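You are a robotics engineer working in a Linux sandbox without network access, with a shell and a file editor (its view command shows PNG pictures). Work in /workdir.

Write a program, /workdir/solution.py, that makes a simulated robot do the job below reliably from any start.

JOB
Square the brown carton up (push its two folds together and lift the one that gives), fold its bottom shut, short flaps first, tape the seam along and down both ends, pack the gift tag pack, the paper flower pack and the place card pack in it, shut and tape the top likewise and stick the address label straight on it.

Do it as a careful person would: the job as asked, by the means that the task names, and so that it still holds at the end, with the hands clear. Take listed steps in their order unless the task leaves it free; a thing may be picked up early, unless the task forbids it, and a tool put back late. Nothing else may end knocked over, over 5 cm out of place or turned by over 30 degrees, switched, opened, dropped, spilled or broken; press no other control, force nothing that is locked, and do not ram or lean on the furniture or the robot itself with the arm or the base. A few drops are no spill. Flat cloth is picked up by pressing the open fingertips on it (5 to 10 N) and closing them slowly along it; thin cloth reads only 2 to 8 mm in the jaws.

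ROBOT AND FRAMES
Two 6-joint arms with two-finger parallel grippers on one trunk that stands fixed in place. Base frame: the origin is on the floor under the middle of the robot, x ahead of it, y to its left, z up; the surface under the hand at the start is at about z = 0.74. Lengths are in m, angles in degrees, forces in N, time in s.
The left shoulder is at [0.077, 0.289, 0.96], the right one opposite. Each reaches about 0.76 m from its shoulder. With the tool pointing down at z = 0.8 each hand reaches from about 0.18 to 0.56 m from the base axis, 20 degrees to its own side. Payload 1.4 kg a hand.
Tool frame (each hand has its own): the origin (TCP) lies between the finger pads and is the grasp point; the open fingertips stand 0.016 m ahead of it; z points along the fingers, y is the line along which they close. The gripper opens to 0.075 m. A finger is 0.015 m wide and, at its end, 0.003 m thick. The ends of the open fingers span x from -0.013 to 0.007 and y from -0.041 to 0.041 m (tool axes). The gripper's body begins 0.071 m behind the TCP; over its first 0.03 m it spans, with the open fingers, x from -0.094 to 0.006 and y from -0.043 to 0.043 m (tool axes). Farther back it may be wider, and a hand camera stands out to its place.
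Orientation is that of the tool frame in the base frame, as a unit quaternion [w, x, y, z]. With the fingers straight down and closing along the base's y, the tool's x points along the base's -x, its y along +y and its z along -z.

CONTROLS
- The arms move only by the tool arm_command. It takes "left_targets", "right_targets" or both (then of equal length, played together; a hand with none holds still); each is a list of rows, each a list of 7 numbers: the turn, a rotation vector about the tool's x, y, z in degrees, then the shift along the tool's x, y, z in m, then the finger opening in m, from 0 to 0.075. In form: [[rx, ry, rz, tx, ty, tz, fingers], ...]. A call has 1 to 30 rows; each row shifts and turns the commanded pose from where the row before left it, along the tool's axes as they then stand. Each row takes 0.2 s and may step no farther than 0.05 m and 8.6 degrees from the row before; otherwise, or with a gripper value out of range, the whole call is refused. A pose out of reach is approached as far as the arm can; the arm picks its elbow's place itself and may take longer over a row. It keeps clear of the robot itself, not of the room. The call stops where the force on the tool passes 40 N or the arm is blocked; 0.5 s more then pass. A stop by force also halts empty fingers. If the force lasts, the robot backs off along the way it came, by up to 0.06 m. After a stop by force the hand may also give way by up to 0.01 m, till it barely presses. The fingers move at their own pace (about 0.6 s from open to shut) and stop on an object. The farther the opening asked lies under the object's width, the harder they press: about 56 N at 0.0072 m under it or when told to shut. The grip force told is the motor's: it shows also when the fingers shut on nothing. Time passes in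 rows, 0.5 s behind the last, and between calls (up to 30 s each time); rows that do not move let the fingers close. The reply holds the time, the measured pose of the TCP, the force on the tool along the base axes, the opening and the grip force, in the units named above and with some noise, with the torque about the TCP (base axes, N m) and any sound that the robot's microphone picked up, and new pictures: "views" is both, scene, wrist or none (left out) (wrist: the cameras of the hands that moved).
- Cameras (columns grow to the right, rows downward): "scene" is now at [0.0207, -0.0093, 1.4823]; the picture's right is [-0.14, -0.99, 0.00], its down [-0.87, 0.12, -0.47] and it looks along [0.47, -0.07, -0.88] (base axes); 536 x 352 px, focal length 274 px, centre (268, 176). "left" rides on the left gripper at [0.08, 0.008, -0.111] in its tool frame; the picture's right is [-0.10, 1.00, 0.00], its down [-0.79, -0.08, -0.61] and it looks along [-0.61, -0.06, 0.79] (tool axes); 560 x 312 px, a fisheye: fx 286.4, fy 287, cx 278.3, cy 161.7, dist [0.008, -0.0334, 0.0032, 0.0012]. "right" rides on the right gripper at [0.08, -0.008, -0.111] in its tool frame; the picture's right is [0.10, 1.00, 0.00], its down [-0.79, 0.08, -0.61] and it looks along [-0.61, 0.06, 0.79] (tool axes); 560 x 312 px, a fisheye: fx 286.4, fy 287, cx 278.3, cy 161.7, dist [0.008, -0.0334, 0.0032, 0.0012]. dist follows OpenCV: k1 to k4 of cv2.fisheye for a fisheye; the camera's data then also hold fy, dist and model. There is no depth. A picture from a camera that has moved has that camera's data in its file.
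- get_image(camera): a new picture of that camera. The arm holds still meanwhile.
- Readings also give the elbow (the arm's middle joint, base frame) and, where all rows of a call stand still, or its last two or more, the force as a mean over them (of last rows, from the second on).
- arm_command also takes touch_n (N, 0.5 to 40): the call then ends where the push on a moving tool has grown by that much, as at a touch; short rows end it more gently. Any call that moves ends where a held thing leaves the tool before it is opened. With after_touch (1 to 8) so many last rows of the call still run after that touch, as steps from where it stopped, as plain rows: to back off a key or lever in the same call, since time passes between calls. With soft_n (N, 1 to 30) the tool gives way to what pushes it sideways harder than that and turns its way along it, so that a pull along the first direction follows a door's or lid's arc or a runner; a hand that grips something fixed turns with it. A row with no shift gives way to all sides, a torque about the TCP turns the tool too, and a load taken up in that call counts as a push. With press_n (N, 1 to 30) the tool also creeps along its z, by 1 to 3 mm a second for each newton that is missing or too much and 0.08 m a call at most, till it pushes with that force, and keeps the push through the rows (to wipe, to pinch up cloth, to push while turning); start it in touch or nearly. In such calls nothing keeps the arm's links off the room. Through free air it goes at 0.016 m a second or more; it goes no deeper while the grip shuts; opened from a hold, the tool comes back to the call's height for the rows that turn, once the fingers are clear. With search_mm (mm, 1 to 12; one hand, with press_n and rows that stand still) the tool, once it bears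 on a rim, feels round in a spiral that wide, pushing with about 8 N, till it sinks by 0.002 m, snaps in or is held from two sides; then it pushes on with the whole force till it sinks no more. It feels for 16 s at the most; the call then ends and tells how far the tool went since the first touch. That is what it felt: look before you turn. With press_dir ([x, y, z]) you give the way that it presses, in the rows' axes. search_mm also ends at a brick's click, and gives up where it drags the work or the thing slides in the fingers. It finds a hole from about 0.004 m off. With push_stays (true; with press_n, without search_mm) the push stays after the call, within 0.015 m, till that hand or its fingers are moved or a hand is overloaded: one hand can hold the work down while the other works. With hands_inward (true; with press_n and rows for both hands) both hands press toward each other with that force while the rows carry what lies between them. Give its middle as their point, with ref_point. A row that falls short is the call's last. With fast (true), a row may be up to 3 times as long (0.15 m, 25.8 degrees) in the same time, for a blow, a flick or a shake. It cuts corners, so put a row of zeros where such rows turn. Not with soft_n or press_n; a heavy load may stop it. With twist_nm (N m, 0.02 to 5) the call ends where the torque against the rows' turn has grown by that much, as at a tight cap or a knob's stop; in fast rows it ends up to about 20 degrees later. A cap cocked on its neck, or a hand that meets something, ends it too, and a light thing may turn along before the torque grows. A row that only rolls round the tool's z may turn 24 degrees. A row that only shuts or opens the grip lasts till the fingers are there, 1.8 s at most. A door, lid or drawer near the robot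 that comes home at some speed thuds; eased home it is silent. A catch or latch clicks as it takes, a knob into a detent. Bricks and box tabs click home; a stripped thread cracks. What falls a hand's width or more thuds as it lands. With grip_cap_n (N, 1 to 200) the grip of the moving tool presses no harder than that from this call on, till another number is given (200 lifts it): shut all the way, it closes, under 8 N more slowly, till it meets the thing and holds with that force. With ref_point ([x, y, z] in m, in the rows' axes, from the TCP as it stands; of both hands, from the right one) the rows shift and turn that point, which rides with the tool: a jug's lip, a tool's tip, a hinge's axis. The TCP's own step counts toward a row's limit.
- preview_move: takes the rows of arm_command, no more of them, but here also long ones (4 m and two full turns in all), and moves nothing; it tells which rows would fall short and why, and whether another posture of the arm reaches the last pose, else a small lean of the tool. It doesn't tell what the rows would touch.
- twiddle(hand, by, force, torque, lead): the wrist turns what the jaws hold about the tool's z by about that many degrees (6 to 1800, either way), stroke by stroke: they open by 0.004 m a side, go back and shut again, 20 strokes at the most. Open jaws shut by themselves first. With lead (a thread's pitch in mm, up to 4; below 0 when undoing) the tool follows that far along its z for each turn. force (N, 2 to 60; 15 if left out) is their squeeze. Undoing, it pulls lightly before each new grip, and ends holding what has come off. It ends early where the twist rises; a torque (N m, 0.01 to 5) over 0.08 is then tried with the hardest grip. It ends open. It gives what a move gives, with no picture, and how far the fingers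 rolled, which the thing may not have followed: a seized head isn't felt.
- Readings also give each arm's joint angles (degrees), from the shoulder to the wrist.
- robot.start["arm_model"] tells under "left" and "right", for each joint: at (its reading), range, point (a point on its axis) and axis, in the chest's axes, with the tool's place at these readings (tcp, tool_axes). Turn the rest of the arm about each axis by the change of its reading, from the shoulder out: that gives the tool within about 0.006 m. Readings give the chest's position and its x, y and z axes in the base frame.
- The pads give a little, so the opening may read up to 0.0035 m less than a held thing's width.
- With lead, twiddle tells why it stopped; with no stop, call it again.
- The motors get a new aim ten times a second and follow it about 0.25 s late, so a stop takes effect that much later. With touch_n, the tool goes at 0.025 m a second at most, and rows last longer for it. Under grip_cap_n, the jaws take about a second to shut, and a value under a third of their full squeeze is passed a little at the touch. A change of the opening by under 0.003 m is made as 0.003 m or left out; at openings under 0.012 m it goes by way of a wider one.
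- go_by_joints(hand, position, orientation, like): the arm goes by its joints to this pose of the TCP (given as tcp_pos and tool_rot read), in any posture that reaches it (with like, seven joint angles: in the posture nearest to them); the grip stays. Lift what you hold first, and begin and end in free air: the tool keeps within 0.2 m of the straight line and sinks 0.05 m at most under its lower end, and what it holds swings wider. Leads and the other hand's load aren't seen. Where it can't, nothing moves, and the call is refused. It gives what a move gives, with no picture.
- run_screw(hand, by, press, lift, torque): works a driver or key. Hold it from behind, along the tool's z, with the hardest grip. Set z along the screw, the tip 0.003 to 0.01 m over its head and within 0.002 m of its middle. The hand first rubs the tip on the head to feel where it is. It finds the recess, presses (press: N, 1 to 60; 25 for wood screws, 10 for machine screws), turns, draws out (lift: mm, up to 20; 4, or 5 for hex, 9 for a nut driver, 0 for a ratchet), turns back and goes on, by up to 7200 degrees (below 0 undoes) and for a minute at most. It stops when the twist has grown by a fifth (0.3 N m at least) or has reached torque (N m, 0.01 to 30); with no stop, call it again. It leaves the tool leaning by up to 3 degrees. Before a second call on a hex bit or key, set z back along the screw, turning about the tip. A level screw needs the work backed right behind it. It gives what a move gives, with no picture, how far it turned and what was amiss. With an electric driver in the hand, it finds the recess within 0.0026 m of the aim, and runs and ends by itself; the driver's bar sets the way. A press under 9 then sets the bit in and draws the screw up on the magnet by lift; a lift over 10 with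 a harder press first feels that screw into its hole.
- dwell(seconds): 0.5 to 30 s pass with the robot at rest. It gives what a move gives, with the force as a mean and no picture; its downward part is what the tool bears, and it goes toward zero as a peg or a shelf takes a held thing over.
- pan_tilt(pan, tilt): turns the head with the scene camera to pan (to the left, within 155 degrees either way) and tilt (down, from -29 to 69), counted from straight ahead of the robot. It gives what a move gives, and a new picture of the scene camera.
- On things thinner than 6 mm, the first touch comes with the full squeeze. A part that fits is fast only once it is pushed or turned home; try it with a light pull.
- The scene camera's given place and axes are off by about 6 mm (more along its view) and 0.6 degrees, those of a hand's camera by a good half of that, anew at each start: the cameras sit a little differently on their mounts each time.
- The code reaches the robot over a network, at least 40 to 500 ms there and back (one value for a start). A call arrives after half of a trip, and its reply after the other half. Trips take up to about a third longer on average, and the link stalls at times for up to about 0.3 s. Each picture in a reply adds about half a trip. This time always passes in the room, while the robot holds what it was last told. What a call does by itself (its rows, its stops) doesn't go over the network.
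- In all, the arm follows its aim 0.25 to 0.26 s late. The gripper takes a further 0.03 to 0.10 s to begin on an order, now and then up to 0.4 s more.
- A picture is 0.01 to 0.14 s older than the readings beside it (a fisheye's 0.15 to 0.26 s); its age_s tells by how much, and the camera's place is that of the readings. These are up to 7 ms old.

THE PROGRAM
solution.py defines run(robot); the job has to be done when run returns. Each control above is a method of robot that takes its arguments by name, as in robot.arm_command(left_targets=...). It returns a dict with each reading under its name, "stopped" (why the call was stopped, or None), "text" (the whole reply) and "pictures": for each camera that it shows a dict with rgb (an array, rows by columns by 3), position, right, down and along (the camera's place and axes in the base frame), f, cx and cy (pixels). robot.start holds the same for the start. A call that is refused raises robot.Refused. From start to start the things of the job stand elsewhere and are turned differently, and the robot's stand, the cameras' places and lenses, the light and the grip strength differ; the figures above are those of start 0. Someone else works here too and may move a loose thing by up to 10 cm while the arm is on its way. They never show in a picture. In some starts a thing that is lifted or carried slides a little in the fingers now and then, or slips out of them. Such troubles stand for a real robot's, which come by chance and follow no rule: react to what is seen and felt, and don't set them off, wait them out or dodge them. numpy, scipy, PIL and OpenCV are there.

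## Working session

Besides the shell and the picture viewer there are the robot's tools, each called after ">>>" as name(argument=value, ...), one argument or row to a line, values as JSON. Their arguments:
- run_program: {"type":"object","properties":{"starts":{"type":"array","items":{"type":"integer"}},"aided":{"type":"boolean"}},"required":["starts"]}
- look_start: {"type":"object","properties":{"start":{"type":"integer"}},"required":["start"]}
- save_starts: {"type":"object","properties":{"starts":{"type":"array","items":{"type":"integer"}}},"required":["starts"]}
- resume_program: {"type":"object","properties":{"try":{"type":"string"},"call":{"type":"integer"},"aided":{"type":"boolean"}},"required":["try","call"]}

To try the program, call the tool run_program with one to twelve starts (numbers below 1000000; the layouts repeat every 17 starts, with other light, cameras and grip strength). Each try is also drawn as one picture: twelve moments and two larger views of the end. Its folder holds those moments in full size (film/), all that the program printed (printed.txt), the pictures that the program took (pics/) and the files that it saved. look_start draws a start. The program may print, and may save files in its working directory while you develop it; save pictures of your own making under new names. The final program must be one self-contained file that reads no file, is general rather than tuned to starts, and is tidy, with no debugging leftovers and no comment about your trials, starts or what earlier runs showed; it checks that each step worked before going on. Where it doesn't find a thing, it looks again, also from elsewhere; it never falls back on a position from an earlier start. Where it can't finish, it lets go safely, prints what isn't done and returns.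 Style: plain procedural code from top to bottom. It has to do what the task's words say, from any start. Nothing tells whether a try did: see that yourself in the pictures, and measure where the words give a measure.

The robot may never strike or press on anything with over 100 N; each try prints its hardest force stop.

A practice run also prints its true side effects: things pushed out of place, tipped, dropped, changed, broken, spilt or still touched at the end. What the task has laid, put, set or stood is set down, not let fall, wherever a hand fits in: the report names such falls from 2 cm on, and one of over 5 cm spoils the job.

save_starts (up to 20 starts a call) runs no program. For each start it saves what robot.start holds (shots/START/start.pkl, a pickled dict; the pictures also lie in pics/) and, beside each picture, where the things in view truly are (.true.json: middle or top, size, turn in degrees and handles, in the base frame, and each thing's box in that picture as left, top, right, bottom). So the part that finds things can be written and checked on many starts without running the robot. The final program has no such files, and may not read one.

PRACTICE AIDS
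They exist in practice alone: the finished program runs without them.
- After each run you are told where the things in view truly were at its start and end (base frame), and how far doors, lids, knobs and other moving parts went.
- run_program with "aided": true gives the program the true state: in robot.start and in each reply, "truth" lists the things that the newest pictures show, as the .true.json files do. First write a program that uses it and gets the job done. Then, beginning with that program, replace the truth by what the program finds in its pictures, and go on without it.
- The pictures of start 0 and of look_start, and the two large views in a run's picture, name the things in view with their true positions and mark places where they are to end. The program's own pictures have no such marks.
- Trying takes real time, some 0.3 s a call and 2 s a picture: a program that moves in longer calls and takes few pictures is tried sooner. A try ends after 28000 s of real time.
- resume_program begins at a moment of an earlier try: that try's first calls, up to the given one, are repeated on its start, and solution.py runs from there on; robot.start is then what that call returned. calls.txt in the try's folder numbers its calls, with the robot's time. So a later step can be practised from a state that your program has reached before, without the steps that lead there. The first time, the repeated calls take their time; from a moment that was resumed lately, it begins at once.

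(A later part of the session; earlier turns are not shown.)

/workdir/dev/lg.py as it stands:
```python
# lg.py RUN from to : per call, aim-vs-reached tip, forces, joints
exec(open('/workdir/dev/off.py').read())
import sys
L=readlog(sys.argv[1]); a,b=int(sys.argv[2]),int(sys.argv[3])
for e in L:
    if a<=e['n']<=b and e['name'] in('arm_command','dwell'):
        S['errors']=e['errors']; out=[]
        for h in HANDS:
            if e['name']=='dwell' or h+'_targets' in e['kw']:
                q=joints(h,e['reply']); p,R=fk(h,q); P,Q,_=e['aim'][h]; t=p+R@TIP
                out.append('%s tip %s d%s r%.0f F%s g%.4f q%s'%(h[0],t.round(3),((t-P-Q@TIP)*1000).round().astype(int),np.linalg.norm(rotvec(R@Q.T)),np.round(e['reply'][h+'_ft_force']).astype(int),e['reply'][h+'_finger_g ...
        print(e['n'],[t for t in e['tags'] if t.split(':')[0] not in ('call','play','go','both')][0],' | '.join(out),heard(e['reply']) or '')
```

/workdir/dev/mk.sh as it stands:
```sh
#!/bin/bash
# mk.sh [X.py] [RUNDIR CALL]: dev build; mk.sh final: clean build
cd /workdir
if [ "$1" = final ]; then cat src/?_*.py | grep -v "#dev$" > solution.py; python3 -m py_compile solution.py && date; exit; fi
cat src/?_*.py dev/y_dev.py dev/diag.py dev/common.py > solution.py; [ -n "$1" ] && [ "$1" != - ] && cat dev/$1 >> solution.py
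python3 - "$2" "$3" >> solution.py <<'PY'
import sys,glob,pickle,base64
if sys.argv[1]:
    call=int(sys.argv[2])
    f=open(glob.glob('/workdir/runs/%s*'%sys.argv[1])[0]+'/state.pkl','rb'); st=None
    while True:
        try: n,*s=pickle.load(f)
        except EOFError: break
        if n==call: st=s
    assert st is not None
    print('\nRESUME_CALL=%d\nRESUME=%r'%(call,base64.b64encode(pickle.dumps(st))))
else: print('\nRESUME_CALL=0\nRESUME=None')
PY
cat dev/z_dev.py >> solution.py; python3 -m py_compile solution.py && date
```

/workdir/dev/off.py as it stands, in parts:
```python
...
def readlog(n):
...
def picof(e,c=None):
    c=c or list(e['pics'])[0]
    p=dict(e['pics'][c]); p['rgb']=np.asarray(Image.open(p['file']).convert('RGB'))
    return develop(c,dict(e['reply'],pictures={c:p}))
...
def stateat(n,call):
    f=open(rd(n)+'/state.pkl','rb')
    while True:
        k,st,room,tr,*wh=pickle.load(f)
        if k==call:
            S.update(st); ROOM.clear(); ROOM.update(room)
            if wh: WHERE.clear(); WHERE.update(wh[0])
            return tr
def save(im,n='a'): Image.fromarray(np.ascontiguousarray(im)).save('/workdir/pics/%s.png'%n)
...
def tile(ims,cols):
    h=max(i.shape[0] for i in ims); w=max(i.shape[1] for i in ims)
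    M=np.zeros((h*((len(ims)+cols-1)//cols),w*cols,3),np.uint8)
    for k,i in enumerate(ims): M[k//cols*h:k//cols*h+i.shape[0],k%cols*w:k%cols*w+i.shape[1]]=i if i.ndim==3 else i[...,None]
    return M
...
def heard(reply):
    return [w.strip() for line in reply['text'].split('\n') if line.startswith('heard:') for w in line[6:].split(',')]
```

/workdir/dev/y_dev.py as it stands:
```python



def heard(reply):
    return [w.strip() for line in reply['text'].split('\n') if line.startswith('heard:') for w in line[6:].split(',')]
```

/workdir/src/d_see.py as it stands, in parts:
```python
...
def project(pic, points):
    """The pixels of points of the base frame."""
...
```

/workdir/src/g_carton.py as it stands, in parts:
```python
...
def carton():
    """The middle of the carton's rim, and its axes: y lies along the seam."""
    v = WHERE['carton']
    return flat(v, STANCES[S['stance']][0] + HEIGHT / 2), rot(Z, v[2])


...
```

```bash
cd /workdir; cat runs/086_start9/printed.txt | head -20; cat runs/086_start2/printed.txt; cat > /tmp/d1.py <<'E'
exec(open('/workdir/dev/off.py').read())
import sys
def rd(n): return '/workdir/runs/'+n
for d in sorted(glob.glob('/workdir/runs/08[2-6]*')):
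    r=os.path.basename(d)
    try: L=readlog(r)
    except Exception: continue
    for e in L:
        w=[x for x in heard(e['reply']) if x not in ('rip','snap','nothing')]
        if w and e['name']!='get_image': print(r,e['n'],w,[t for t in e['tags'] if t.split(':')[0] not in ('call','play','go','both')][:2])
E
python3 /tmp/d1.py
```

```text
#42 find #42 find #54 layi #74 easi #88 squa thud  [ 4 -4] -0 sh2 [ 45 -22  -3]
#101 stan  [ 5 -2] -1 sh1 [ 43 -17  -2]
depth 0.052 height 0.003 #130 fold 
#160 tapi #178 turn #208 tapi #218 tipp  [ 2 -1] -0 sh-0 [ 43 -23  -2]
#231 stan  [5 0] -0 sh-0 [ 43 -23   0]
#247 spre set 2 seen [43.  0.] -89 (0.84, np.float64(0.51)) [41, 2, 19] 91.0 0 #260 pack 
set 2 seen [-27.   2.] -91 (0.86, np.float64(0.86)) [-29, 3, 24] 89.0 0 #283 pack 
#297 place  err [4 0] -0.9 [0.77 0.77] [  0.404   0.034 -93.869]
set 2 seen [-19.  -1.] 1 (0.66, np.float64(0.89)) [-20, 0, 56] -179.0 0 #310 pack 
#314 look depth 0.050 height 0.003 #334 fold 
#364 tapi #382 turn #412 tapi label 0.00 label 0.95 #444 stic #444  [-30.  -4.   2.] -177.0 0 [0.834, 0.836] carton -85.0 []
#456 putt #460 taki The job is done.
#42 find #42 find #54 layi #74 easi #88 squa  [ 2 -1] 0 sh1 [ 41 -19  -5]
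#101 stan  [4 1] -0 sh-1 [ 43 -16   0]
depth 0.051 height 0.002 #129 fold 
#159 half_is_taped (5, 0.58) [1 0] -0 sh-1 [ 44 -16   6]
tape [ 1  2 15] tape [ 1  2 21] Trouble in taping one half of the bottom: stopped in row 15 (right hand): the held thing left the tool; the commanded pose is now the measured one
   at #172 t344 [('tape_right_half', 1541), ('lay_strip', 1487), ('swing_gun', 1341)]
tape [-1  0 26] tape [-1  2 26] #235 tapi thud #253 turn Trouble in taping the other half of the bottom: stopped in row 18 (right hand): the held thing left the tool; the commanded pose is now the measured one
   at #275 t536 [('tape_right_half', 1541), ('lay_strip', 1505), ('swing_gun', 1341)]
#284 insist (8, 0.57) [1 0] 0 sh-1 [ 44 -16   8]
tape [-100   23   33] #309 tapi #332 tipp  [ 2 -1] -0 sh-1 [ 36 -21  -3]
#354 stan  [3 0] -0 sh-1 [ 41 -21   0]
#370 spre set 2 seen [40.  1.] -91 (0.81, np.float64(0.56)) [40, 1, 19] -91.0 0 #383 pack 
set 2 seen [-29.   1.] -91 (0.89, np.float64(0.71)) [-28, 0, 24] 89.0 0 #406 pack 
set 2 seen [-22.   1.] 0 (0.65, np.float64(0.76)) [-23, 0, 56] 179.0 0 #429 pack 
#433 look depth 0.049 height 0.001 #453 fold 
Trouble in taping one half of the top: stopped in row 17 (right hand): the held thing left the tool; the commanded pose is now the measured one
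   at #475 t921 [('tape_right_half', 1541), ('lay_strip', 1505), ('swing_gun', 1341)]
tape [-100 -100   47] #508 tapi #526 turn Trouble in taping the other half of the top: stopped in row 7 (right hand): the held thing left the tool; the commanded pose is now the measured one
   at #547 t1047 [('tape_right_half', 1541), ('lay_strip', 1504), ('roll', 1475)]
#555 insist (8, 0.61) [2 1] 0 sh-1 [ 43 -17   4]
tape [-100   34   44] #578 tapi thud label 0.00 #587 feeder err [ 1 -2] -17.8 [0.64 0.28] [  0.558   0.093 -19.791]
label 0.86 #615 stic #615  [-41.   3.   2.] -161.0 0 [0.835, 0.835] carton -86.0 []
#627 putt #631 taki The job is done.
084_start23 434 ['thud'] ['swing_gun:1339', 'lay_strip:1503']
086_start10 270 ['thud'] ['travel:402', 'put_in:1749']
086_start2 172 ['thud'] ['swing_gun:1341', 'lay_strip:1487']
086_start2 547 ['thud'] ['roll:1475', 'lay_strip:1504']
086_start9 81 ['thud'] ['square:1169', 'insist:1934']
```

```bash
cd /workdir; python3 dev/lg.py 086_start9 76 88 | cut -c1-200; cat > /tmp/d2.py <<'E'
exec(open('/workdir/dev/off.py').read())
def rd(n): return '/workdir/runs/'+n
L=readlog('086_start9')
for e in L:
    if 78<=e['n']<=84: print(e['n'],[l for l in e['reply']['text'].split('\n') if l.startswith('heard')], e['reply']['t'])
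L=readlog('086_start2')
ims=[]
for e in L:
    if e['pics'] and 157<=e['n']<=164 or e['pics'] and 200<=e['n']<=235:
        print(e['n'],list(e['pics']),e['tags'][1:4])
E
python3 /tmp/d2.py
```

```text
77 square:1160 l tip [ 0.451 -0.06   0.754] d[ 0 -1  3] r0 F[1 0 1] g0.0000 q[50 84 16] | r tip [ 0.446 -0.464  0.754] d[ 0 -1  0] r0 F[-3  2  2] g0.0000 q[ 40 102  24] 
78 square:1161 l tip [ 0.449 -0.074  0.745] d[-1 -1  3] r1 F[ 0 14  5] g0.0000 q[53 81 16] | r tip [ 0.443 -0.44   0.744] d[-3  5 -1] r2 F[ -4 -14   3] g0.0000 q[ 40 105  21] 
79 square:1163 l tip [ 0.449 -0.071  0.755] d[-1  2 -4] r1 F[ 1  2 -3] g0.0000 q[52 81 19] | r tip [ 0.449 -0.315  0.886] d[1 1 0] r1 F[-4 -5  0] g0.0000 q[ 23 100  42] 
80 square:1167 l tip [ 0.447 -0.121  0.752] d[-2  4 -4] r1 F[ 4 -2 -4] g0.0000 q[54 84  3] | r tip [ 0.444 -0.324  0.875] d[ -3  11 -13] r5 F[ 4 -1  0] g0.0000 q[ 26 101  41] 
81 square:1169 l tip [0.455 0.081 0.94 ] d[ 2 -1  0] r0 F[-1  0 -1] g0.0000 q[20 91 39] ['thud']
82 square:1170 r tip [ 0.448 -0.242  0.837] d[ 0  1 -1] r1 F[-2 -4  2] g0.0000 q[36 94 45] 
83 square:1171 l tip [0.455 0.081 0.94 ] d[ 2 -1  0] r1 F[0 0 0] g0.0000 q[20 91 39] | r tip [ 0.448 -0.243  0.836] d[ 0  0 -2] r1 F[-1 -2  4] g0.0000 q[36 94 45] 
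84 square:1172 r tip [ 0.447 -0.434  0.942] d[ 1 -1  2] r0 F[-4  2 -2] g0.0000 q[19 88 52] 
85 travel:402 l tip [ 0.374 -0.118  0.976] d[ -78 -201   36] r63 F[-2  2 -2] g0.0745 q[39 52 58] | r tip [ 0.376 -0.371  0.973] d[-70  61  33] r63 F[ 2 -2  1] g0.0745 q[ 9 94 74] 
78 [] 143.8
79 [] 148.9
80 [] 151.5
81 ['heard: thud'] 154.6
82 [] 157.2
83 [] 168.8
84 [] 173.0
157 ['scene'] ['look:521', 'watch:989', 'watch:1998']
158 ['left'] ['look:521', 'watch:989', 'watch:1998']
159 ['right'] ['look:521', 'watch:989', 'watch:1998']
162 ['right'] ['look:521', 'look_from:761', 'look_along:776']
164 ['scene'] ['look:521', 'has_moved:1012', 'has_moved:2015']
200 ['scene'] ['look:521', 'watch:989', 'watch:1998']
201 ['left'] ['look:521', 'watch:989', 'watch:1998']
202 ['right'] ['look:521', 'watch:989', 'watch:1998']
205 ['right'] ['look:521', 'look_from:761', 'look_along:776']
207 ['scene'] ['look:521', 'has_moved:1012', 'has_moved:2015']
211 ['right'] ['look:521', 'look_from:761', 'reach_over:901']
233 ['scene'] ['look:521', 'watch:989', 'watch:1998']
234 ['left'] ['look:521', 'watch:989', 'watch:1998']
235 ['right'] ['look:521', 'watch:989', 'watch:1998']
```

```bash
cd /workdir; cat > /tmp/d3.py <<'E'
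exec(open('/workdir/dev/off.py').read())
def rd(n): return '/workdir/runs/'+n
L=readlog('086_start2')
ims=[]
for e in L:
    if e['n'] in (157,158,159,162,200,201,202,205,233,234,235):
        stateat('086_start2',e['n']); pic=picof(e); im=pic['rgb']
        if pic['camera']=='scene':
            c=project(pic,carton()[0]).astype(int); im=cv2.resize(im[c[1]-52:c[1]+52,c[0]-93:c[0]+93],None,fx=3,fy=3,interpolation=cv2.INTER_CUBIC)
        ims.append(im)
save(tile(ims,4))
E
python3 /tmp/d3.py; python3 dev/lg.py 086_start2 131 156 | cut -c1-200
```

```text
132 lay_strip:1482 l tip [ 0.427 -0.086  0.906] d[-2  5 -4] r1 F[ 2 -1 14] g0.0522 q[34 81 29] 
133 travel:402 r tip [ 0.455 -0.574  0.878] d[ 103 -285 -138] r152 F[-5  4  0] g0.0749 q[45 61 73] 
134 fingers:370 r tip [ 0.456 -0.574  0.878] d[0 2 2] r1 F[-3  3  0] g0.0749 q[45 61 73] 
136 take_gun:1371 r tip [ 0.375 -0.626  0.749] d[ 1 -1  3] r0 F[ 0 -2  1] g0.0598 q[49 84 46] 
137 fingers:370 r tip [ 0.375 -0.626  0.748] d[ 1 -1  2] r0 F[-1  0  2] g0.0217 q[49 84 46] 
138 take_gun:1378 r tip [ 0.379 -0.623  0.789] d[5 2 3] r1 F[-2 -3  0] g0.0220 q[45 82 52] 
139 swing_gun:1341 r tip [ 0.459 -0.434  1.152] d[-3 -1  0] r0 F[-2  1 -5] g0.0217 q[-20 126 -16] 
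140 roll:1475 r tip [ 0.455 -0.232  1.146] d[-1  2 -1] r0 F[-1 -2 -7] g0.0217 q[-29 132 -13] 
141 roll:1475 r tip [ 0.458 -0.212  1.11 ] d[ 0  1 13] r2 F[ 1 -1  1] g0.0217 q[-26 142 -29] 
142 roll:1475 r tip [ 0.456 -0.186  1.109] d[-1 -3 -1] r1 F[-2 -2  3] g0.0217 q[-23 138 -24] 
143 roll:1475 r tip [ 0.457 -0.256  1.109] d[-1 -2 -1] r1 F[0 3 2] g0.0217 q[-29 141 -22] 
144 roll:1475 r tip [ 0.459 -0.314  1.109] d[-1 -1 -1] r1 F[0 3 5] g0.0217 q[-30 141 -22] 
145 lay_strip:1498 l tip [ 0.429 -0.03   0.879] d[2 0 2] r0 F[0 1 1] g0.0000 q[32 94 21] 
146 roll:1475 l tip [ 0.429 -0.043  0.878] d[1 1 1] r0 F[-2  2 -1] g0.0000 q[33 92 21] | r tip [ 0.458 -0.346  1.085] d[-2 -1 -1] r1 F[ 1 -1 -2] g0.0217 q[-27 145 -28] 
147 roll:1475 l tip [ 0.429 -0.047  0.881] d[ 1 -4  4] r1 F[2 5 0] g0.0000 q[33 92 20] | r tip [ 0.458 -0.333  1.078] d[-2  6 -1] r2 F[ 1 -6 -6] g0.0217 q[-27 147 -30] 
148 roll:1475 l tip [ 0.43  -0.048  0.881] d[ 1 -4  4] r1 F[-2  8 -1] g0.0000 q[33 92 20] | r tip [ 0.457 -0.333  1.033] d[-2  6 -3] r2 F[ 0 -6  0] g0.0217 q[-22 155 -43] 
149 roll:1475 l tip [ 0.429 -0.048  0.881] d[ 1 -4  4] r1 F[-2  8  0] g0.0000 q[33 92 20] | r tip [ 0.458 -0.333  1.09 ] d[-1  6  4] r2 F[ 2 -6 -6] g0.0217 q[-28 145 -28] 
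150 roll:1475 l tip [ 0.429 -0.013  0.936] d[ 2  1 -1] r0 F[0 0 0] g0.0000 q[26 88 33] | r tip [ 0.461 -0.445  1.152] d[-1 -2  3] r0 F[-3  3 -7] g0.0217 q[-19 125 -17] 
151 swing_gun:1341 r tip [ 0.38  -0.625  0.795] d[0 0 4] r0 F[-4  3 -3] g0.0217 q[45 80 54] 
152 lay_gun:1391 r tip [ 0.38  -0.625  0.791] d[0 0 5] r0 F[ 0  0 -3] g0.0217 q[45 80 53] 
153 lay_gun:1392 r tip [ 0.393 -0.621  0.759] d[13  4 13] r4 F[ 1 -4 15] g0.0217 q[49 82 46] 
154 fingers:370 r tip [ 0.381 -0.626  0.749] d[ 1 -1  3] r0 F[-1  0  2] g0.0598 q[50 83 46] 
155 lay_gun:1395 r tip [ 0.38  -0.625  0.836] d[0 0 0] r0 F[ 0  0 -1] g0.0598 q[42 75 62] 
156 travel:402 l tip [ 0.359 -0.034  1.016] d[-68 -20  79] r61 F[1 0 1] g0.0749 q[20 71 59] | r tip [ 0.356 -0.288  1.017] d[-24 337 181] r153 F[2 0 1] g0.0749 q[-3 96 73] 
```

View /workdir/pics/a.png

```text
The path /workdir/pics/a.png does not exist. Please provide a valid path.
```

```bash
cd /workdir; python3 /tmp/d3.py
```

```text
(no output)
```

View /workdir/pics/a.png

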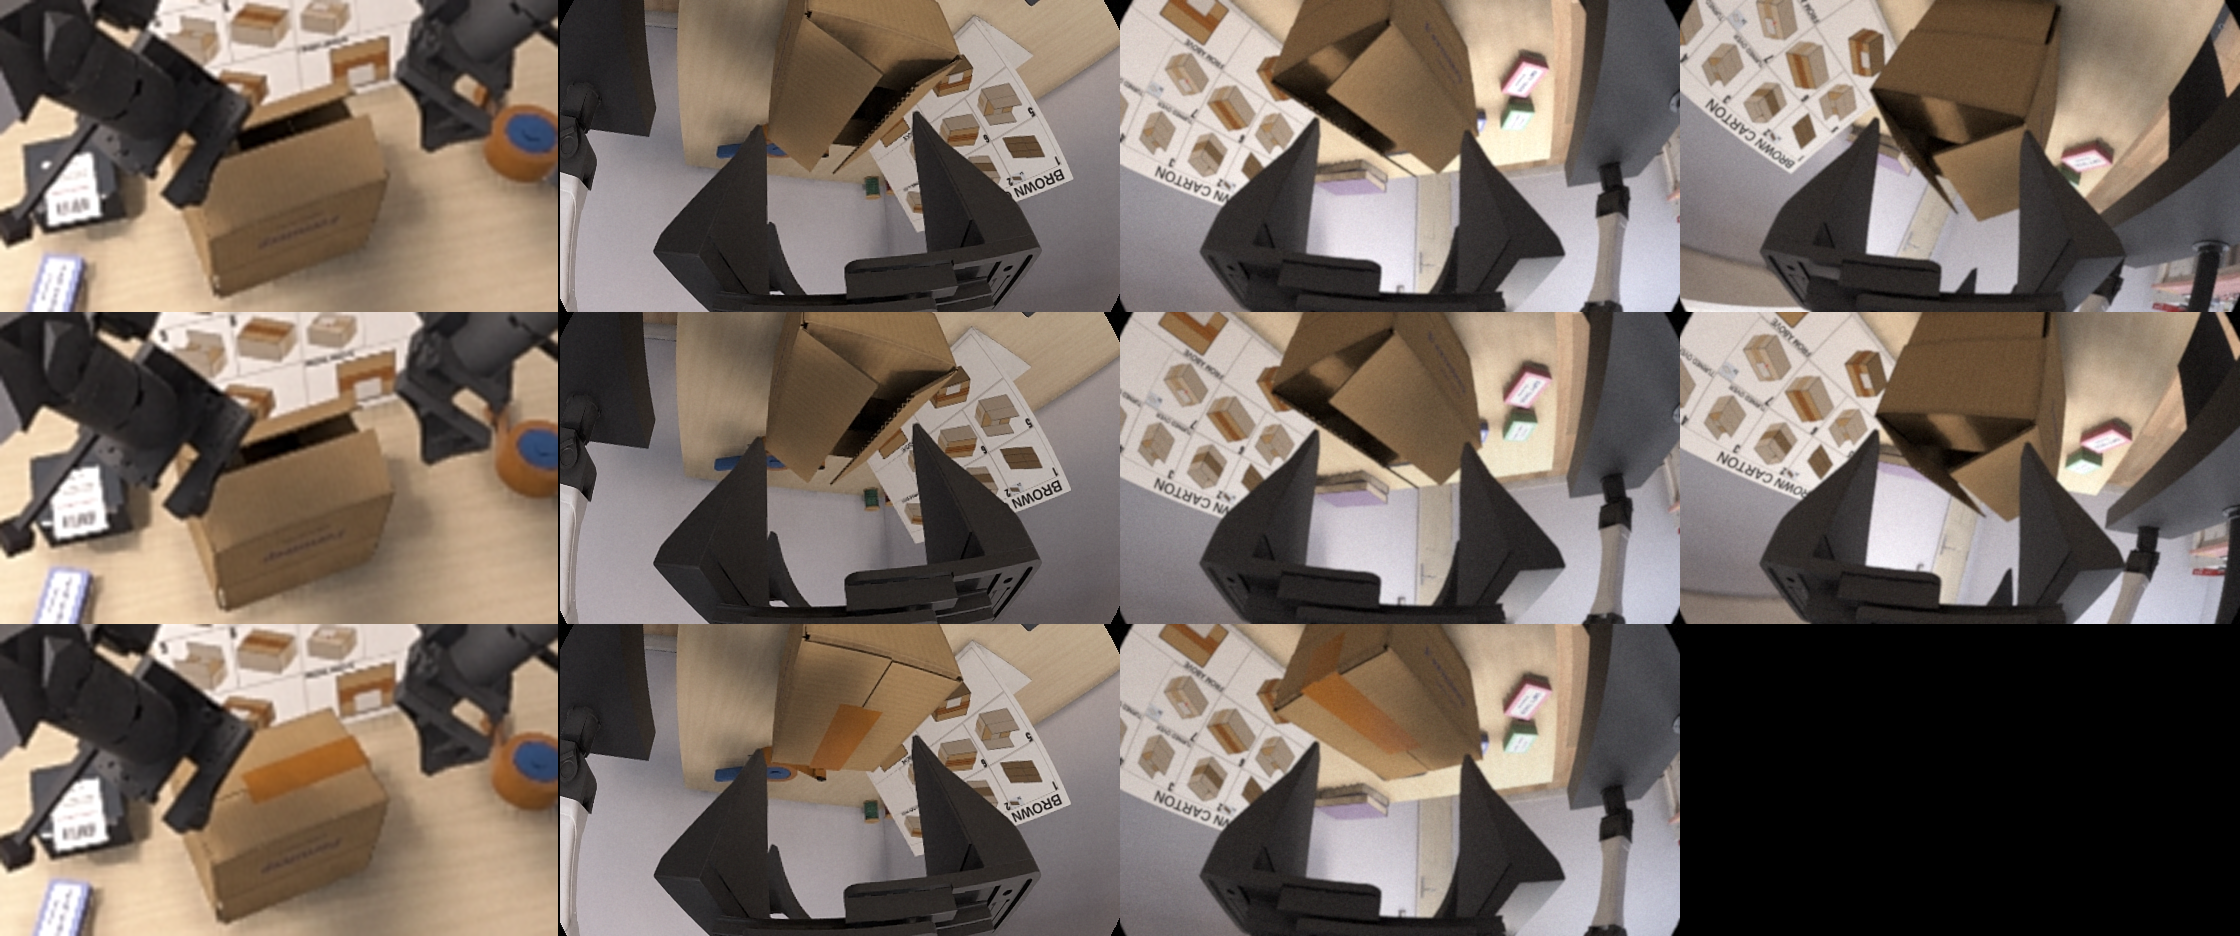

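```bash
cd /workdir; cp -r src bak/src090; dev/mk.sh -
```

```text
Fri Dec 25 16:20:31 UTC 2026
```

>>> run_program(
  starts=[12,5,53,51,55,58,62,67,57,54,46,66],
  aided=true,
)

```text
start 12: the program ran to its end; ended at 519 s after 225 calls; force stops 0; side effects: none; picture: runs/090_start12/film.png
truly, at the start (base frame, m): brown carton middle [0.435, -0.229, 0.742], turned -81.0 degrees; gift tag pack middle [0.375, -0.003, 0.752], turned -114.0 degrees; brown carton inside top [0.396, -0.235, 0.818], turned -81.0 degrees; paper flower pack middle [0.361, 0.122, 0.757], turned -82.0 degrees; place card pack middle [0.498, 0.031, 0.755], turned 55.0 degrees; address label middle [0.627, 0.054, 0.815], turned -67.0 degrees; brown carton left bottom flap middle [0.351, -0.207, 0.748], turned to 0.0 degrees (shut 90.0, open 0.0); brown carton front bottom flap middle [0.352, -0.242, 0.742], turned to 0.0 degrees (shut 90.0, open 0.0); brown carton left wall middle [0.43, -0.194, 0.748], turned to 2.0 degrees (shut 90.0, open 0.0); brown carton back bottom flap middle [0.376, -0.39, 0.751], turned to 0.0 degrees (shut 90.0, open 0.0); brown carton back wall middle [0.459, -0.377, 0.751], turned to 178.0 degrees (shut 90.0, open 0.0); brown carton left top flap middle [0.509, -0.182, 0.748], turned to 0.0 degrees (shut 90.0, open 0.0); brown carton front top flap middle [0.518, -0.216, 0.742], turned to 0.0 degrees (shut 90.0, open 0.0); brown carton back top flap middle [0.542, -0.364, 0.751], turned to 0.0 degrees (shut 90.0, open 0.0); blue tape gun middle [0.494, -0.563, 0.769], turned 7.0 degrees
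truly, at the end (base frame, m): brown carton middle [0.36, -0.19, 0.861], turned -89.0 degrees; gift tag pack middle [0.375, -0.003, 0.752], turned -114.0 degrees; paper flower pack middle [0.361, 0.122, 0.757], turned -82.0 degrees; place card pack middle [0.498, 0.031, 0.755], turned 55.0 degrees; address label middle [0.627, 0.054, 0.815], turned -67.0 degrees; blue tape gun middle [0.418, -0.637, 0.769], turned 29.0 degrees; brown carton right wall middle [0.439, -0.303, 0.861], turned to 88.0 degrees (shut 90.0, open 0.0); brown carton right bottom flap middle [0.439, -0.265, 0.903], turned to 90.9 degrees (shut 90.0, open 0.0); brown carton front bottom flap middle [0.391, -0.189, 0.93], turned to 53.3 degrees (shut 90.0, open 0.0); brown carton right top flap middle [0.438, -0.303, 0.782], turned to -0.0 degrees (shut 90.0, open 0.0)
truly, parts that move: brown carton left bottom flap turns from 90 (shut) to 0 (open) degrees: 0 at the start, 0 to 151.4 on the way, 90.5 at the end; brown carton front bottom flap turns from 90 (shut) to 0 (open) degrees: 0 at the start, -23.9 to 90.4 on the way, 53.3 at the end; brown carton left wall turns from 90 (shut) to 0 (open) degrees: 2 at the start, 2 to 135 on the way, 88 at the end; brown carton back bottom flap turns from 90 (shut) to 0 (open) degrees: 0 at the start, -28.1 to 90.4 on the way, 53.3 at the end; brown carton back wall turns from 90 (shut) to 0 (open) degrees: 178 at the start, 45 to 178 on the way, 92 at the end; brown carton left top flap turns from 90 (shut) to 0 (open) degrees: 0 at the start, 0 to 0 on the way, -0 at the end; brown carton front top flap turns from 90 (shut) to 0 (open) degrees: 0 at the start, -1.4 to 2.6 on the way, 0.5 at the end; brown carton back top flap turns from 90 (shut)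 to 0 (open) degrees: 0 at the start, 0 to 1.8 on the way, 1.8 at the end
#42 find #42 find #54 layi #66 easi #80 squa  [4 2] -1 sh2 [ 45 -26   8]
#93 stan  [0 7] -0 sh2 [ 43 -20  -1]
depth 0.050 height 0.001 #122 fold 
Trouble in taping one half of the bottom: stopped in row 20 (right hand): the arm was blocked; the commanded pose is now the measured one
   at #134 t310 [('tape_right_half', 1558), ('lay_strip', 1504), ('swing_gun', 1358), ('after_stop', 305)]
Trouble in taping one half of the bottom: stopped in row 20 (right hand): the arm was blocked; the commanded pose is now the measured one
   at #160 t369 [('tape_right_half', 1558), ('lay_strip', 1504), ('swing_gun', 1358), ('after_stop', 305)]
Trouble in taping one half of the bottom: stopped in row 20 (right hand): the arm was blocked; the commanded pose is now the measured one
   at #186 t428 [('tape_right_half', 1558), ('lay_strip', 1504), ('swing_gun', 1358), ('after_stop', 305)]
Trouble in taping one half of the bottom: stopped in row 7 (right hand): the arm was blocked; the commanded pose is now the measured one
   at #213 t489 [('tape_right_half', 1558), ('lay_strip', 1505), ('steer', 1497), ('roll', 1492)]
B#225 taki Not done: taping one half of the bottom; turning the carton round for the bottom; taping the other half of the bottom; tipping the carton over; standing it on its bottom; spreading the top flaps; packing the gift tag pack; packing the paper flower pack; packing the place card pack; looking the packed carton over; folding the top shut; taping one half of the top; turning the carton round for the top; taping the other half of the top; sticking the label on; putting the tape gun back.

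start 5: the program ran to its end; ended at 1187 s after 575 calls; force stops 0; side effects: none; picture: runs/090_start5/film.png
truly, at the start (base frame, m): gift tag pack middle [0.342, 0.095, 0.752], turned 160.0 degrees; brown carton inside top [0.417, -0.123, 0.818], turned -90.0 degrees; paper flower pack middle [0.344, 0.216, 0.757], turned -131.0 degrees; place card pack middle [0.457, 0.116, 0.755], turned 68.0 degrees; address label middle [0.575, 0.132, 0.815], turned -57.0 degrees; brown carton back bottom flap middle [0.373, -0.273, 0.751], turned to 0.0 degrees (shut 90.0, open 0.0); brown carton front bottom flap middle [0.373, -0.124, 0.742], turned to 0.0 degrees (shut 90.0, open 0.0); brown carton left bottom flap middle [0.376, -0.088, 0.748], turned to 0.0 degrees (shut 90.0, open 0.0); brown carton back wall middle [0.457, -0.273, 0.751], turned to 178.0 degrees (shut 90.0, open 0.0); brown carton left wall middle [0.456, -0.088, 0.748], turned to 2.0 degrees (shut 90.0, open 0.0); brown carton back top flap middle [0.54, -0.273, 0.751], turned to 0.0 degrees (shut 90.0, open 0.0); brown carton front top flap middle [0.54, -0.123, 0.742], turned to 0.0 degrees (shut 90.0, open 0.0); brown carton left top flap middle [0.536, -0.088, 0.748], turned to 0.0 degrees (shut 90.0, open 0.0); label feeder middle [0.603, 0.15, 0.777], turned -57.0 degrees; blue tape gun middle [0.439, -0.541, 0.769], turned -2.0 degrees; carton leaflet middle [0.778, -0.216, 0.873], turned -89.0 degrees
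truly, at the end (base frame, m): brown carton middle [0.508, -0.167, 0.787], turned -86.0 degrees; brown carton inside top [0.431, -0.173, 0.748], turned -86.0 degrees; address label middle [0.404, -0.184, 0.835], turned -175.0 degrees; blue tape gun middle [0.439, -0.539, 0.769], turned 0.0 degrees; brown carton right wall middle [0.439, -0.285, 0.787], turned to 89.6 degrees (shut 90.0, open 0.0); brown carton right top flap middle [0.436, -0.247, 0.828], turned to 91.3 degrees (shut 90.0, open 0.0)
truly, parts that move: brown carton back bottom flap turns from 90 (shut) to 0 (open) degrees: 0 at the start, -29 to 90.4 on the way, 90.1 at the end; brown carton front bottom flap turns from 90 (shut) to 0 (open) degrees: 0 at the start, -25.6 to 90.4 on the way, 90.2 at the end; brown carton left bottom flap turns from 90 (shut) to 0 (open) degrees: 0 at the start, -0.1 to 152.4 on the way, 89.7 at the end; brown carton back wall turns from 90 (shut) to 0 (open) degrees: 178 at the start, 45 to 178 on the way, 90.4 at the end; brown carton left wall turns from 90 (shut) to 0 (open) degrees: 2 at the start, 2 to 135 on the way, 89.6 at the end; brown carton back top flap turns from 90 (shut) to 0 (open) degrees: 0 at the start, -29.1 to 90.4 on the way, 90.2 at the end; brown carton front top flap turns from 90 (shut) to 0 (open) degrees: 0 at the start, -23.2 to 90.4 on the way, 90.3 at the end; brown carton left top flap turns from 90 (shut) to 0 (open) degrees: 0 at the start, -47 to 152.2 on the way, 91 at the end
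#42 find #42 find #54 layi #74 easi #88 squa  [ 0 -2] -0 sh2 [ 45 -20  -2]
#101 stan  [-2  0] -0 sh0 [ 43 -17  -1]
depth 0.053 height 0.002 #129 fold 
#159 tapi #177 turn #207 tapi #217 tipp  [-1  3] 0 sh-0 [ 43 -21  -3]
#230 stan  [1 0] -0 sh-0 [ 42 -21   0]
#246 spre set 1 seen [40.  2.] -91 (0.83, np.float64(0.51)) [40, 1, 19] 89.0 0 #259 pack 
#273 paper  err [2 3] 2.0 [0.56 0.44] [0.272 0.084 5.029]
set 1 seen [-28.  -2.] -91 (0.8, np.float64(0.88)) [-28, -4, 23] 89.0 3 #296 pack 
set -0 seen [-24.   2.] 0 (0.62, np.float64(0.92)) [-22, 0, 55] -1.0 3 #319 pack 
#323 look depth 0.052 height 0.002 #343 fold 
Trouble in taping one half of the top: stopped in row 2 (right hand): the held thing left the tool; the commanded pose is now the measured one
   at #354 t753 [('tape_right_half', 1558), ('lay_strip', 1503), ('take_gun', 1395), ('after_stop', 305)]
Trouble in taping one half of the top: stopped in row 20 (right hand): the held thing left the tool; the commanded pose is now the measured one
   at #382 t811 [('tape_right_half', 1558), ('lay_strip', 1504), ('swing_gun', 1358), ('after_stop', 305)]
tape [-3 -2 12] tape [-3 -2 12] tape [-100   35   45] #482 tapi #500 turn #530 tapi label 0.00 label 0.93 #559 stic #559  [-28. -10.   2.] -175.0 0 [0.835, 0.835] carton -86.0 []
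#571 putt #575 taki The job is done.

start 53: the program ran to its end; ended at 1119 s after 576 calls; force stops 0; side effects: none; picture: runs/090_start53/film.png
truly, at the start (base frame, m): brown carton middle [0.396, -0.132, 0.742], turned -94.0 degrees; gift tag pack middle [0.262, 0.032, 0.752], turned 57.0 degrees; brown carton inside top [0.357, -0.129, 0.818], turned -94.0 degrees; paper flower pack middle [0.288, 0.159, 0.757], turned -113.0 degrees; place card pack middle [0.409, 0.145, 0.755], turned 158.0 degrees; address label middle [0.524, 0.096, 0.815], turned -92.0 degrees; brown carton left bottom flap middle [0.319, -0.091, 0.748], turned to 0.0 degrees (shut 90.0, open 0.0); brown carton front bottom flap middle [0.313, -0.125, 0.742], turned to 0.0 degrees (shut 90.0, open 0.0); brown carton left wall middle [0.399, -0.097, 0.748], turned to 2.0 degrees (shut 90.0, open 0.0); brown carton back bottom flap middle [0.302, -0.275, 0.751], turned to 0.0 degrees (shut 90.0, open 0.0); brown carton back wall middle [0.385, -0.281, 0.751], turned to 178.0 degrees (shut 90.0, open 0.0); brown carton left top flap middle [0.479, -0.102, 0.748], turned to 0.0 degrees (shut 90.0, open 0.0); brown carton front top flap middle [0.48, -0.138, 0.742], turned to 0.0 degrees (shut 90.0, open 0.0); brown carton back top flap middle [0.469, -0.287, 0.751], turned to 0.0 degrees (shut 90.0, open 0.0); label feeder middle [0.557, 0.095, 0.777], turned -92.0 degrees; blue tape gun middle [0.397, -0.48, 0.769], turned 3.0 degrees
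truly, at the end (base frame, m): brown carton middle [0.505, -0.163, 0.787], turned -87.0 degrees; brown carton inside top [0.429, -0.167, 0.748], turned -87.0 degrees; address label middle [0.399, -0.169, 0.835], turned -178.0 degrees; blue tape gun middle [0.398, -0.482, 0.769], turned 5.0 degrees; brown carton right wall middle [0.434, -0.282, 0.787], turned to 87.4 degrees (shut 90.0, open 0.0); brown carton right top flap middle [0.431, -0.244, 0.829], turned to 90.0 degrees (shut 90.0, open 0.0)
truly, parts that move: brown carton left bottom flap turns from 90 (shut) to 0 (open) degrees: 0 at the start, 0 to 152.6 on the way, 89.7 at the end; brown carton front bottom flap turns from 90 (shut) to 0 (open) degrees: 0 at the start, -18.7 to 90.3 on the way, 90.2 at the end; brown carton left wall turns from 90 (shut) to 0 (open) degrees: 2 at the start, 2 to 135 on the way, 87.4 at the end; brown carton back bottom flap turns from 90 (shut) to 0 (open) degrees: 0 at the start, -33.7 to 90.3 on the way, 90.1 at the end; brown carton back wall turns from 90 (shut) to 0 (open) degrees: 178 at the start, 45 to 178 on the way, 92.6 at the end; brown carton left top flap turns from 90 (shut) to 0 (open) degrees: 0 at the start, -44.2 to 150.9 on the way, 90 at the end; brown carton front top flap turns from 90 (shut) to 0 (open) degrees: 0 at the start, -22.2 to 90.3 on the way, 90.3 at the end; brown carton back top flap turns from 90 (shut) to 0 (open) degrees: 0 at the start, -31.1 to 90.3 on the way, 90.2 at the end
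#42 find #42 find Trouble in laying the tape gun ready: stopped in row 4 (right hand): the held thing left the tool; the commanded pose is now the measured one
   at #51 t92 [('park_gun', 1468), ('move_gun', 1461), ('lay_gun', 1408), ('after_stop', 305)]
#61 layi #81 easi #95 squa  [ 1 -2] 0 sh2 [ 42 -20  -3]
#108 stan  [2 0] 0 sh-1 [ 43 -16   0]
depth 0.053 height 0.003 #136 fold 
#166 tapi #184 push_round (6, 0.62) [0 2] -0 sh-3 [ 46 -17  44]
#193 turn tape [ 6 13 31] tape [ 6 49 53] Trouble in taping the other half of the bottom: stopped in row 18 (right hand): the held thing left the tool; the commanded pose is now the measured one
   at #259 t506 [('tape_right_half', 1558), ('lay_strip', 1522), ('swing_gun', 1358), ('after_stop', 305)]
#268 insist (8, 0.57) [-1  0] -0 sh-3 [ 44 -17   6]
tape [ 2 27 42] tape [ 2 51 59] #322 tapi #341 tipp  [0 3] -0 sh-3 [ 43 -21  -2]
#354 stan  [ 2 -3] -0 sh-3 [ 42 -21   1]
#370 spre set -0 seen [42. -3.] -89 (0.82, np.float64(0.49)) [42, -3, 19] -89.0 0 #383 pack 
set -0 seen [-26.  -3.] -90 (0.92, np.float64(0.68)) [-27, -3, 24] 89.0 0 #406 pack 
set -1 seen [-18.   1.] 1 (0.62, np.float64(0.88)) [-19, -2, 56] -180.0 0 #429 pack 
#433 look depth 0.051 height 0.003 #453 fold 
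#483 tapi #501 turn #531 tapi label 0.00 label 0.95 #560 stic #560  [-30.   3.   2.] -178.0 0 [0.834, 0.836] carton -87.0 []
#572 putt #576 taki The job is done.

start 51: the program ran to its end; ended at 978 s after 466 calls; force stops 0; side effects: none; picture: runs/090_start51/film.png
truly, at the start (base frame, m): brown carton middle [0.417, -0.15, 0.742], turned -90.0 degrees; gift tag pack middle [0.37, 0.026, 0.752], turned 28.0 degrees; brown carton inside top [0.377, -0.15, 0.818], turned -90.0 degrees; paper flower pack middle [0.328, 0.137, 0.757], turned -158.0 degrees; place card pack middle [0.443, 0.137, 0.755], turned -147.0 degrees; address label middle [0.544, 0.1, 0.815], turned -90.0 degrees; brown carton left bottom flap middle [0.337, -0.115, 0.748], turned to 0.0 degrees (shut 90.0, open 0.0); brown carton front bottom flap middle [0.333, -0.15, 0.742], turned to 0.0 degrees (shut 90.0, open 0.0); brown carton left wall middle [0.417, -0.115, 0.748], turned to 2.0 degrees (shut 90.0, open 0.0); label feeder middle [0.577, 0.1, 0.777], turned -90.0 degrees; brown carton back bottom flap middle [0.333, -0.3, 0.751], turned to 0.0 degrees (shut 90.0, open 0.0); brown carton left top flap middle [0.497, -0.115, 0.748], turned to 0.0 degrees (shut 90.0, open 0.0); brown carton back wall middle [0.417, -0.3, 0.751], turned to 178.0 degrees (shut 90.0, open 0.0); brown carton front top flap middle [0.501, -0.15, 0.742], turned to 0.0 degrees (shut 90.0, open 0.0); brown carton back top flap middle [0.501, -0.3, 0.751], turned to 0.0 degrees (shut 90.0, open 0.0)
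truly, at the end (base frame, m): brown carton middle [0.502, -0.167, 0.787], turned -87.0 degrees; brown carton inside top [0.425, -0.171, 0.748], turned -87.0 degrees; address label middle [0.402, -0.179, 0.835], turned -177.0 degrees; blue tape gun middle [0.454, -0.515, 0.769], turned 0.0 degrees; brown carton right wall middle [0.431, -0.284, 0.787], turned to 88.8 degrees (shut 90.0, open 0.0); brown carton right top flap middle [0.428, -0.246, 0.829], turned to 90.6 degrees (shut 90.0, open 0.0)
truly, parts that move: brown carton left bottom flap turns from 90 (shut) to 0 (open) degrees: 0 at the start, 0 to 152.6 on the way, 89.7 at the end; brown carton front bottom flap turns from 90 (shut) to 0 (open) degrees: 0 at the start, -22.2 to 90.4 on the way, 90.2 at the end; brown carton left wall turns from 90 (shut) to 0 (open) degrees: 2 at the start, 2 to 135 on the way, 88.8 at the end; brown carton back bottom flap turns from 90 (shut) to 0 (open) degrees: 0 at the start, -28 to 90.4 on the way, 90.1 at the end; brown carton left top flap turns from 90 (shut) to 0 (open) degrees: 0 at the start, -44.2 to 150.6 on the way, 90 at the end; brown carton back wall turns from 90 (shut) to 0 (open) degrees: 178 at the start, 45 to 178 on the way, 91.2 at the end; brown carton front top flap turns from 90 (shut) to 0 (open) degrees: 0 at the start, -22.5 to 90.3 on the way, 90.3 at the end; brown carton back top flap turns from 90 (shut) to 0 (open) degrees: 0 at the start, -28.2 to 90.4 on the way, 90.2 at the end
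#41 find #41 find #53 layi #73 easi #87 squa thud  [-1 -1] -1 sh2 [ 42 -20  -2]
#100 stan  [0 0] 0 sh0 [ 43 -17  -1]
depth 0.053 height 0.003 #128 fold 
#158 tapi #176 turn #206 tapi #225 tipp  [-2  2] -0 sh-1 [ 40 -21   2]
#238 stan  [0 3] 1 sh-1 [ 42 -21   1]
#254 spre set -1 seen [42.  3.] -88 (0.88, np.float64(0.51)) [42, -2, 19] -88.0 0 #267 pack 
set 2 seen [-27.  -1.] -90 (0.9, np.float64(0.73)) [-26, -3, 24] 90.0 0 #290 pack 
set 1 seen [-21.   2.] 1 (0.63, np.float64(0.91)) [-19, 0, 56] -179.0 0 #313 pack 
#317 look depth 0.052 height 0.002 #337 fold 
tape [-100   44   48] #370 tapi #388 turn tape [-100   44   45] #421 tapi label 0.00 label 0.99 #450 stic #450  [-22.  -5.   2.] -177.0 0 [0.835, 0.836] carton -87.0 []
#462 putt #466 taki The job is done.

start 55: the program ran to its end; ended at 1077 s after 512 calls; force stops 0; side effects: none; picture: runs/090_start55/film.png
truly, at the start (base frame, m): brown carton middle [0.441, -0.18, 0.742], turned -88.0 degrees; gift tag pack middle [0.337, 0.038, 0.752], turned -52.0 degrees; brown carton inside top [0.401, -0.181, 0.818], turned -88.0 degrees; paper flower pack middle [0.337, 0.193, 0.757], turned 14.0 degrees; place card pack middle [0.457, 0.089, 0.755], turned -79.0 degrees; address label middle [0.563, 0.113, 0.815], turned -97.0 degrees; brown carton front bottom flap middle [0.357, -0.183, 0.742], turned to 0.0 degrees (shut 90.0, open 0.0); brown carton left bottom flap middle [0.36, -0.148, 0.748], turned to 0.0 degrees (shut 90.0, open 0.0); brown carton back bottom flap middle [0.362, -0.333, 0.751], turned to 0.0 degrees (shut 90.0, open 0.0); brown carton left wall middle [0.44, -0.145, 0.748], turned to 2.0 degrees (shut 90.0, open 0.0); brown carton back wall middle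 [0.446, -0.33, 0.751], turned to 178.0 degrees (shut 90.0, open 0.0); brown carton left top flap middle [0.52, -0.142, 0.748], turned to 0.0 degrees (shut 90.0, open 0.0); brown carton front top flap middle [0.525, -0.177, 0.742], turned to 0.0 degrees (shut 90.0, open 0.0); brown carton back top flap middle [0.53, -0.327, 0.751], turned to 0.0 degrees (shut 90.0, open 0.0); label feeder middle [0.596, 0.109, 0.777], turned -97.0 degrees; blue tape gun middle [0.491, -0.518, 0.769], turned -2.0 degrees
truly, at the end (base frame, m): brown carton middle [0.509, -0.162, 0.787], turned -87.0 degrees; brown carton inside top [0.432, -0.165, 0.748], turned -87.0 degrees; address label middle [0.405, -0.169, 0.835], turned -177.0 degrees; blue tape gun middle [0.491, -0.519, 0.769], turned 0.0 degrees; brown carton right wall middle [0.438, -0.28, 0.787], turned to 87.4 degrees (shut 90.0, open 0.0); brown carton right top flap middle [0.434, -0.242, 0.829], turned to 89.9 degrees (shut 90.0, open 0.0)
truly, parts that move: brown carton front bottom flap turns from 90 (shut) to 0 (open) degrees: 0 at the start, -23.6 to 90.4 on the way, 90.2 at the end; brown carton left bottom flap turns from 90 (shut) to 0 (open) degrees: 0 at the start, 0 to 153.6 on the way, 89.7 at the end; brown carton back bottom flap turns from 90 (shut) to 0 (open) degrees: 0 at the start, -30.5 to 90.3 on the way, 90 at the end; brown carton left wall turns from 90 (shut) to 0 (open) degrees: 2 at the start, 2 to 135 on the way, 87.4 at the end; brown carton back wall turns from 90 (shut) to 0 (open) degrees: 178 at the start, 45 to 178 on the way, 92.6 at the end; brown carton left top flap turns from 90 (shut) to 0 (open) degrees: 0 at the start, -47.8 to 150.3 on the way, 89.9 at the end; brown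 carton front top flap turns from 90 (shut) to 0 (open) degrees: 0 at the start, -21.4 to 90.3 on the way, 90.3 at the end; brown carton back top flap turns from 90 (shut) to 0 (open) degrees: 0 at the start, -31.3 to 90.3 on the way, 90.2 at the end
#41 find #41 find #53 layi #65 easi #79 squa thud  [ 2 -4] -1 sh2 [ 45 -21   0]
  #87 ['fingers:387', 'stand_up:1225'] right hand out of reach, approached as far as the arm can: row 1 (row 1: the arm can't take that pose from this posture; short by 0.0 m and 3.0 degree
#93 stan  [ 3 -5] -0 sh-2 [ 43 -17   1]
depth 0.052 height 0.004 #121 fold 
#151 tapi #191 turn tape [ 1  1 38] tape [ 1  1 58] tape [ 8 27 31] #258 tapi #277 tipp  [0 2] 0 sh-3 [ 39 -21  -3]
#290 stan  [ 2 -5] -1 sh-3 [ 41 -22   0]
#306 spre set -1 seen [45. -4.] -91 (0.95, np.float64(0.52)) [43, 0, 19] 90.0 0 #319 pack 
set -1 seen [-26.   1.] -91 (0.9, np.float64(0.73)) [-27, 2, 24] -91.0 0 #342 pack 
set -1 seen [-20.   1.] 0 (0.62, np.float64(0.81)) [-20, 2, 56] -180.0 0 #365 pack 
#369 look depth 0.051 height 0.003 #389 fold 
#419 tapi #437 turn #467 tapi label 0.00 label 0.96 #496 stic #496  [-29.   4.   2.] -177.0 0 [0.835, 0.835] carton -87.0 []
#508 putt #512 taki The job is done.

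start 58: the program ran to its end; ended at 1066 s after 478 calls; force stops 0; side effects: none; picture: runs/090_start58/film.png
truly, at the start (base frame, m): brown carton middle [0.471, -0.185, 0.742], turned -90.0 degrees; gift tag pack middle [0.335, -0.015, 0.752], turned 26.0 degrees; brown carton inside top [0.432, -0.185, 0.818], turned -90.0 degrees; paper flower pack middle [0.336, 0.154, 0.757], turned -107.0 degrees; place card pack middle [0.436, 0.04, 0.755], turned 97.0 degrees; address label middle [0.563, 0.067, 0.815], turned -79.0 degrees; brown carton back bottom flap middle [0.389, -0.335, 0.751], turned to 0.0 degrees (shut 90.0, open 0.0); brown carton front bottom flap middle [0.388, -0.186, 0.742], turned to 0.0 degrees (shut 90.0, open 0.0); brown carton left bottom flap middle [0.391, -0.15, 0.748], turned to 0.0 degrees (shut 90.0, open 0.0); brown carton back wall middle [0.473, -0.335, 0.751], turned to 178.0 degrees (shut 90.0, open 0.0); brown carton left wall middle [0.471, -0.15, 0.748], turned to 2.0 degrees (shut 90.0, open 0.0); brown carton back top flap middle [0.557, -0.334, 0.751], turned to 0.0 degrees (shut 90.0, open 0.0); brown carton front top flap middle [0.555, -0.184, 0.742], turned to 0.0 degrees (shut 90.0, open 0.0); brown carton left top flap middle [0.551, -0.149, 0.748], turned to 0.0 degrees (shut 90.0, open 0.0); blue tape gun middle [0.498, -0.571, 0.769], turned 3.0 degrees
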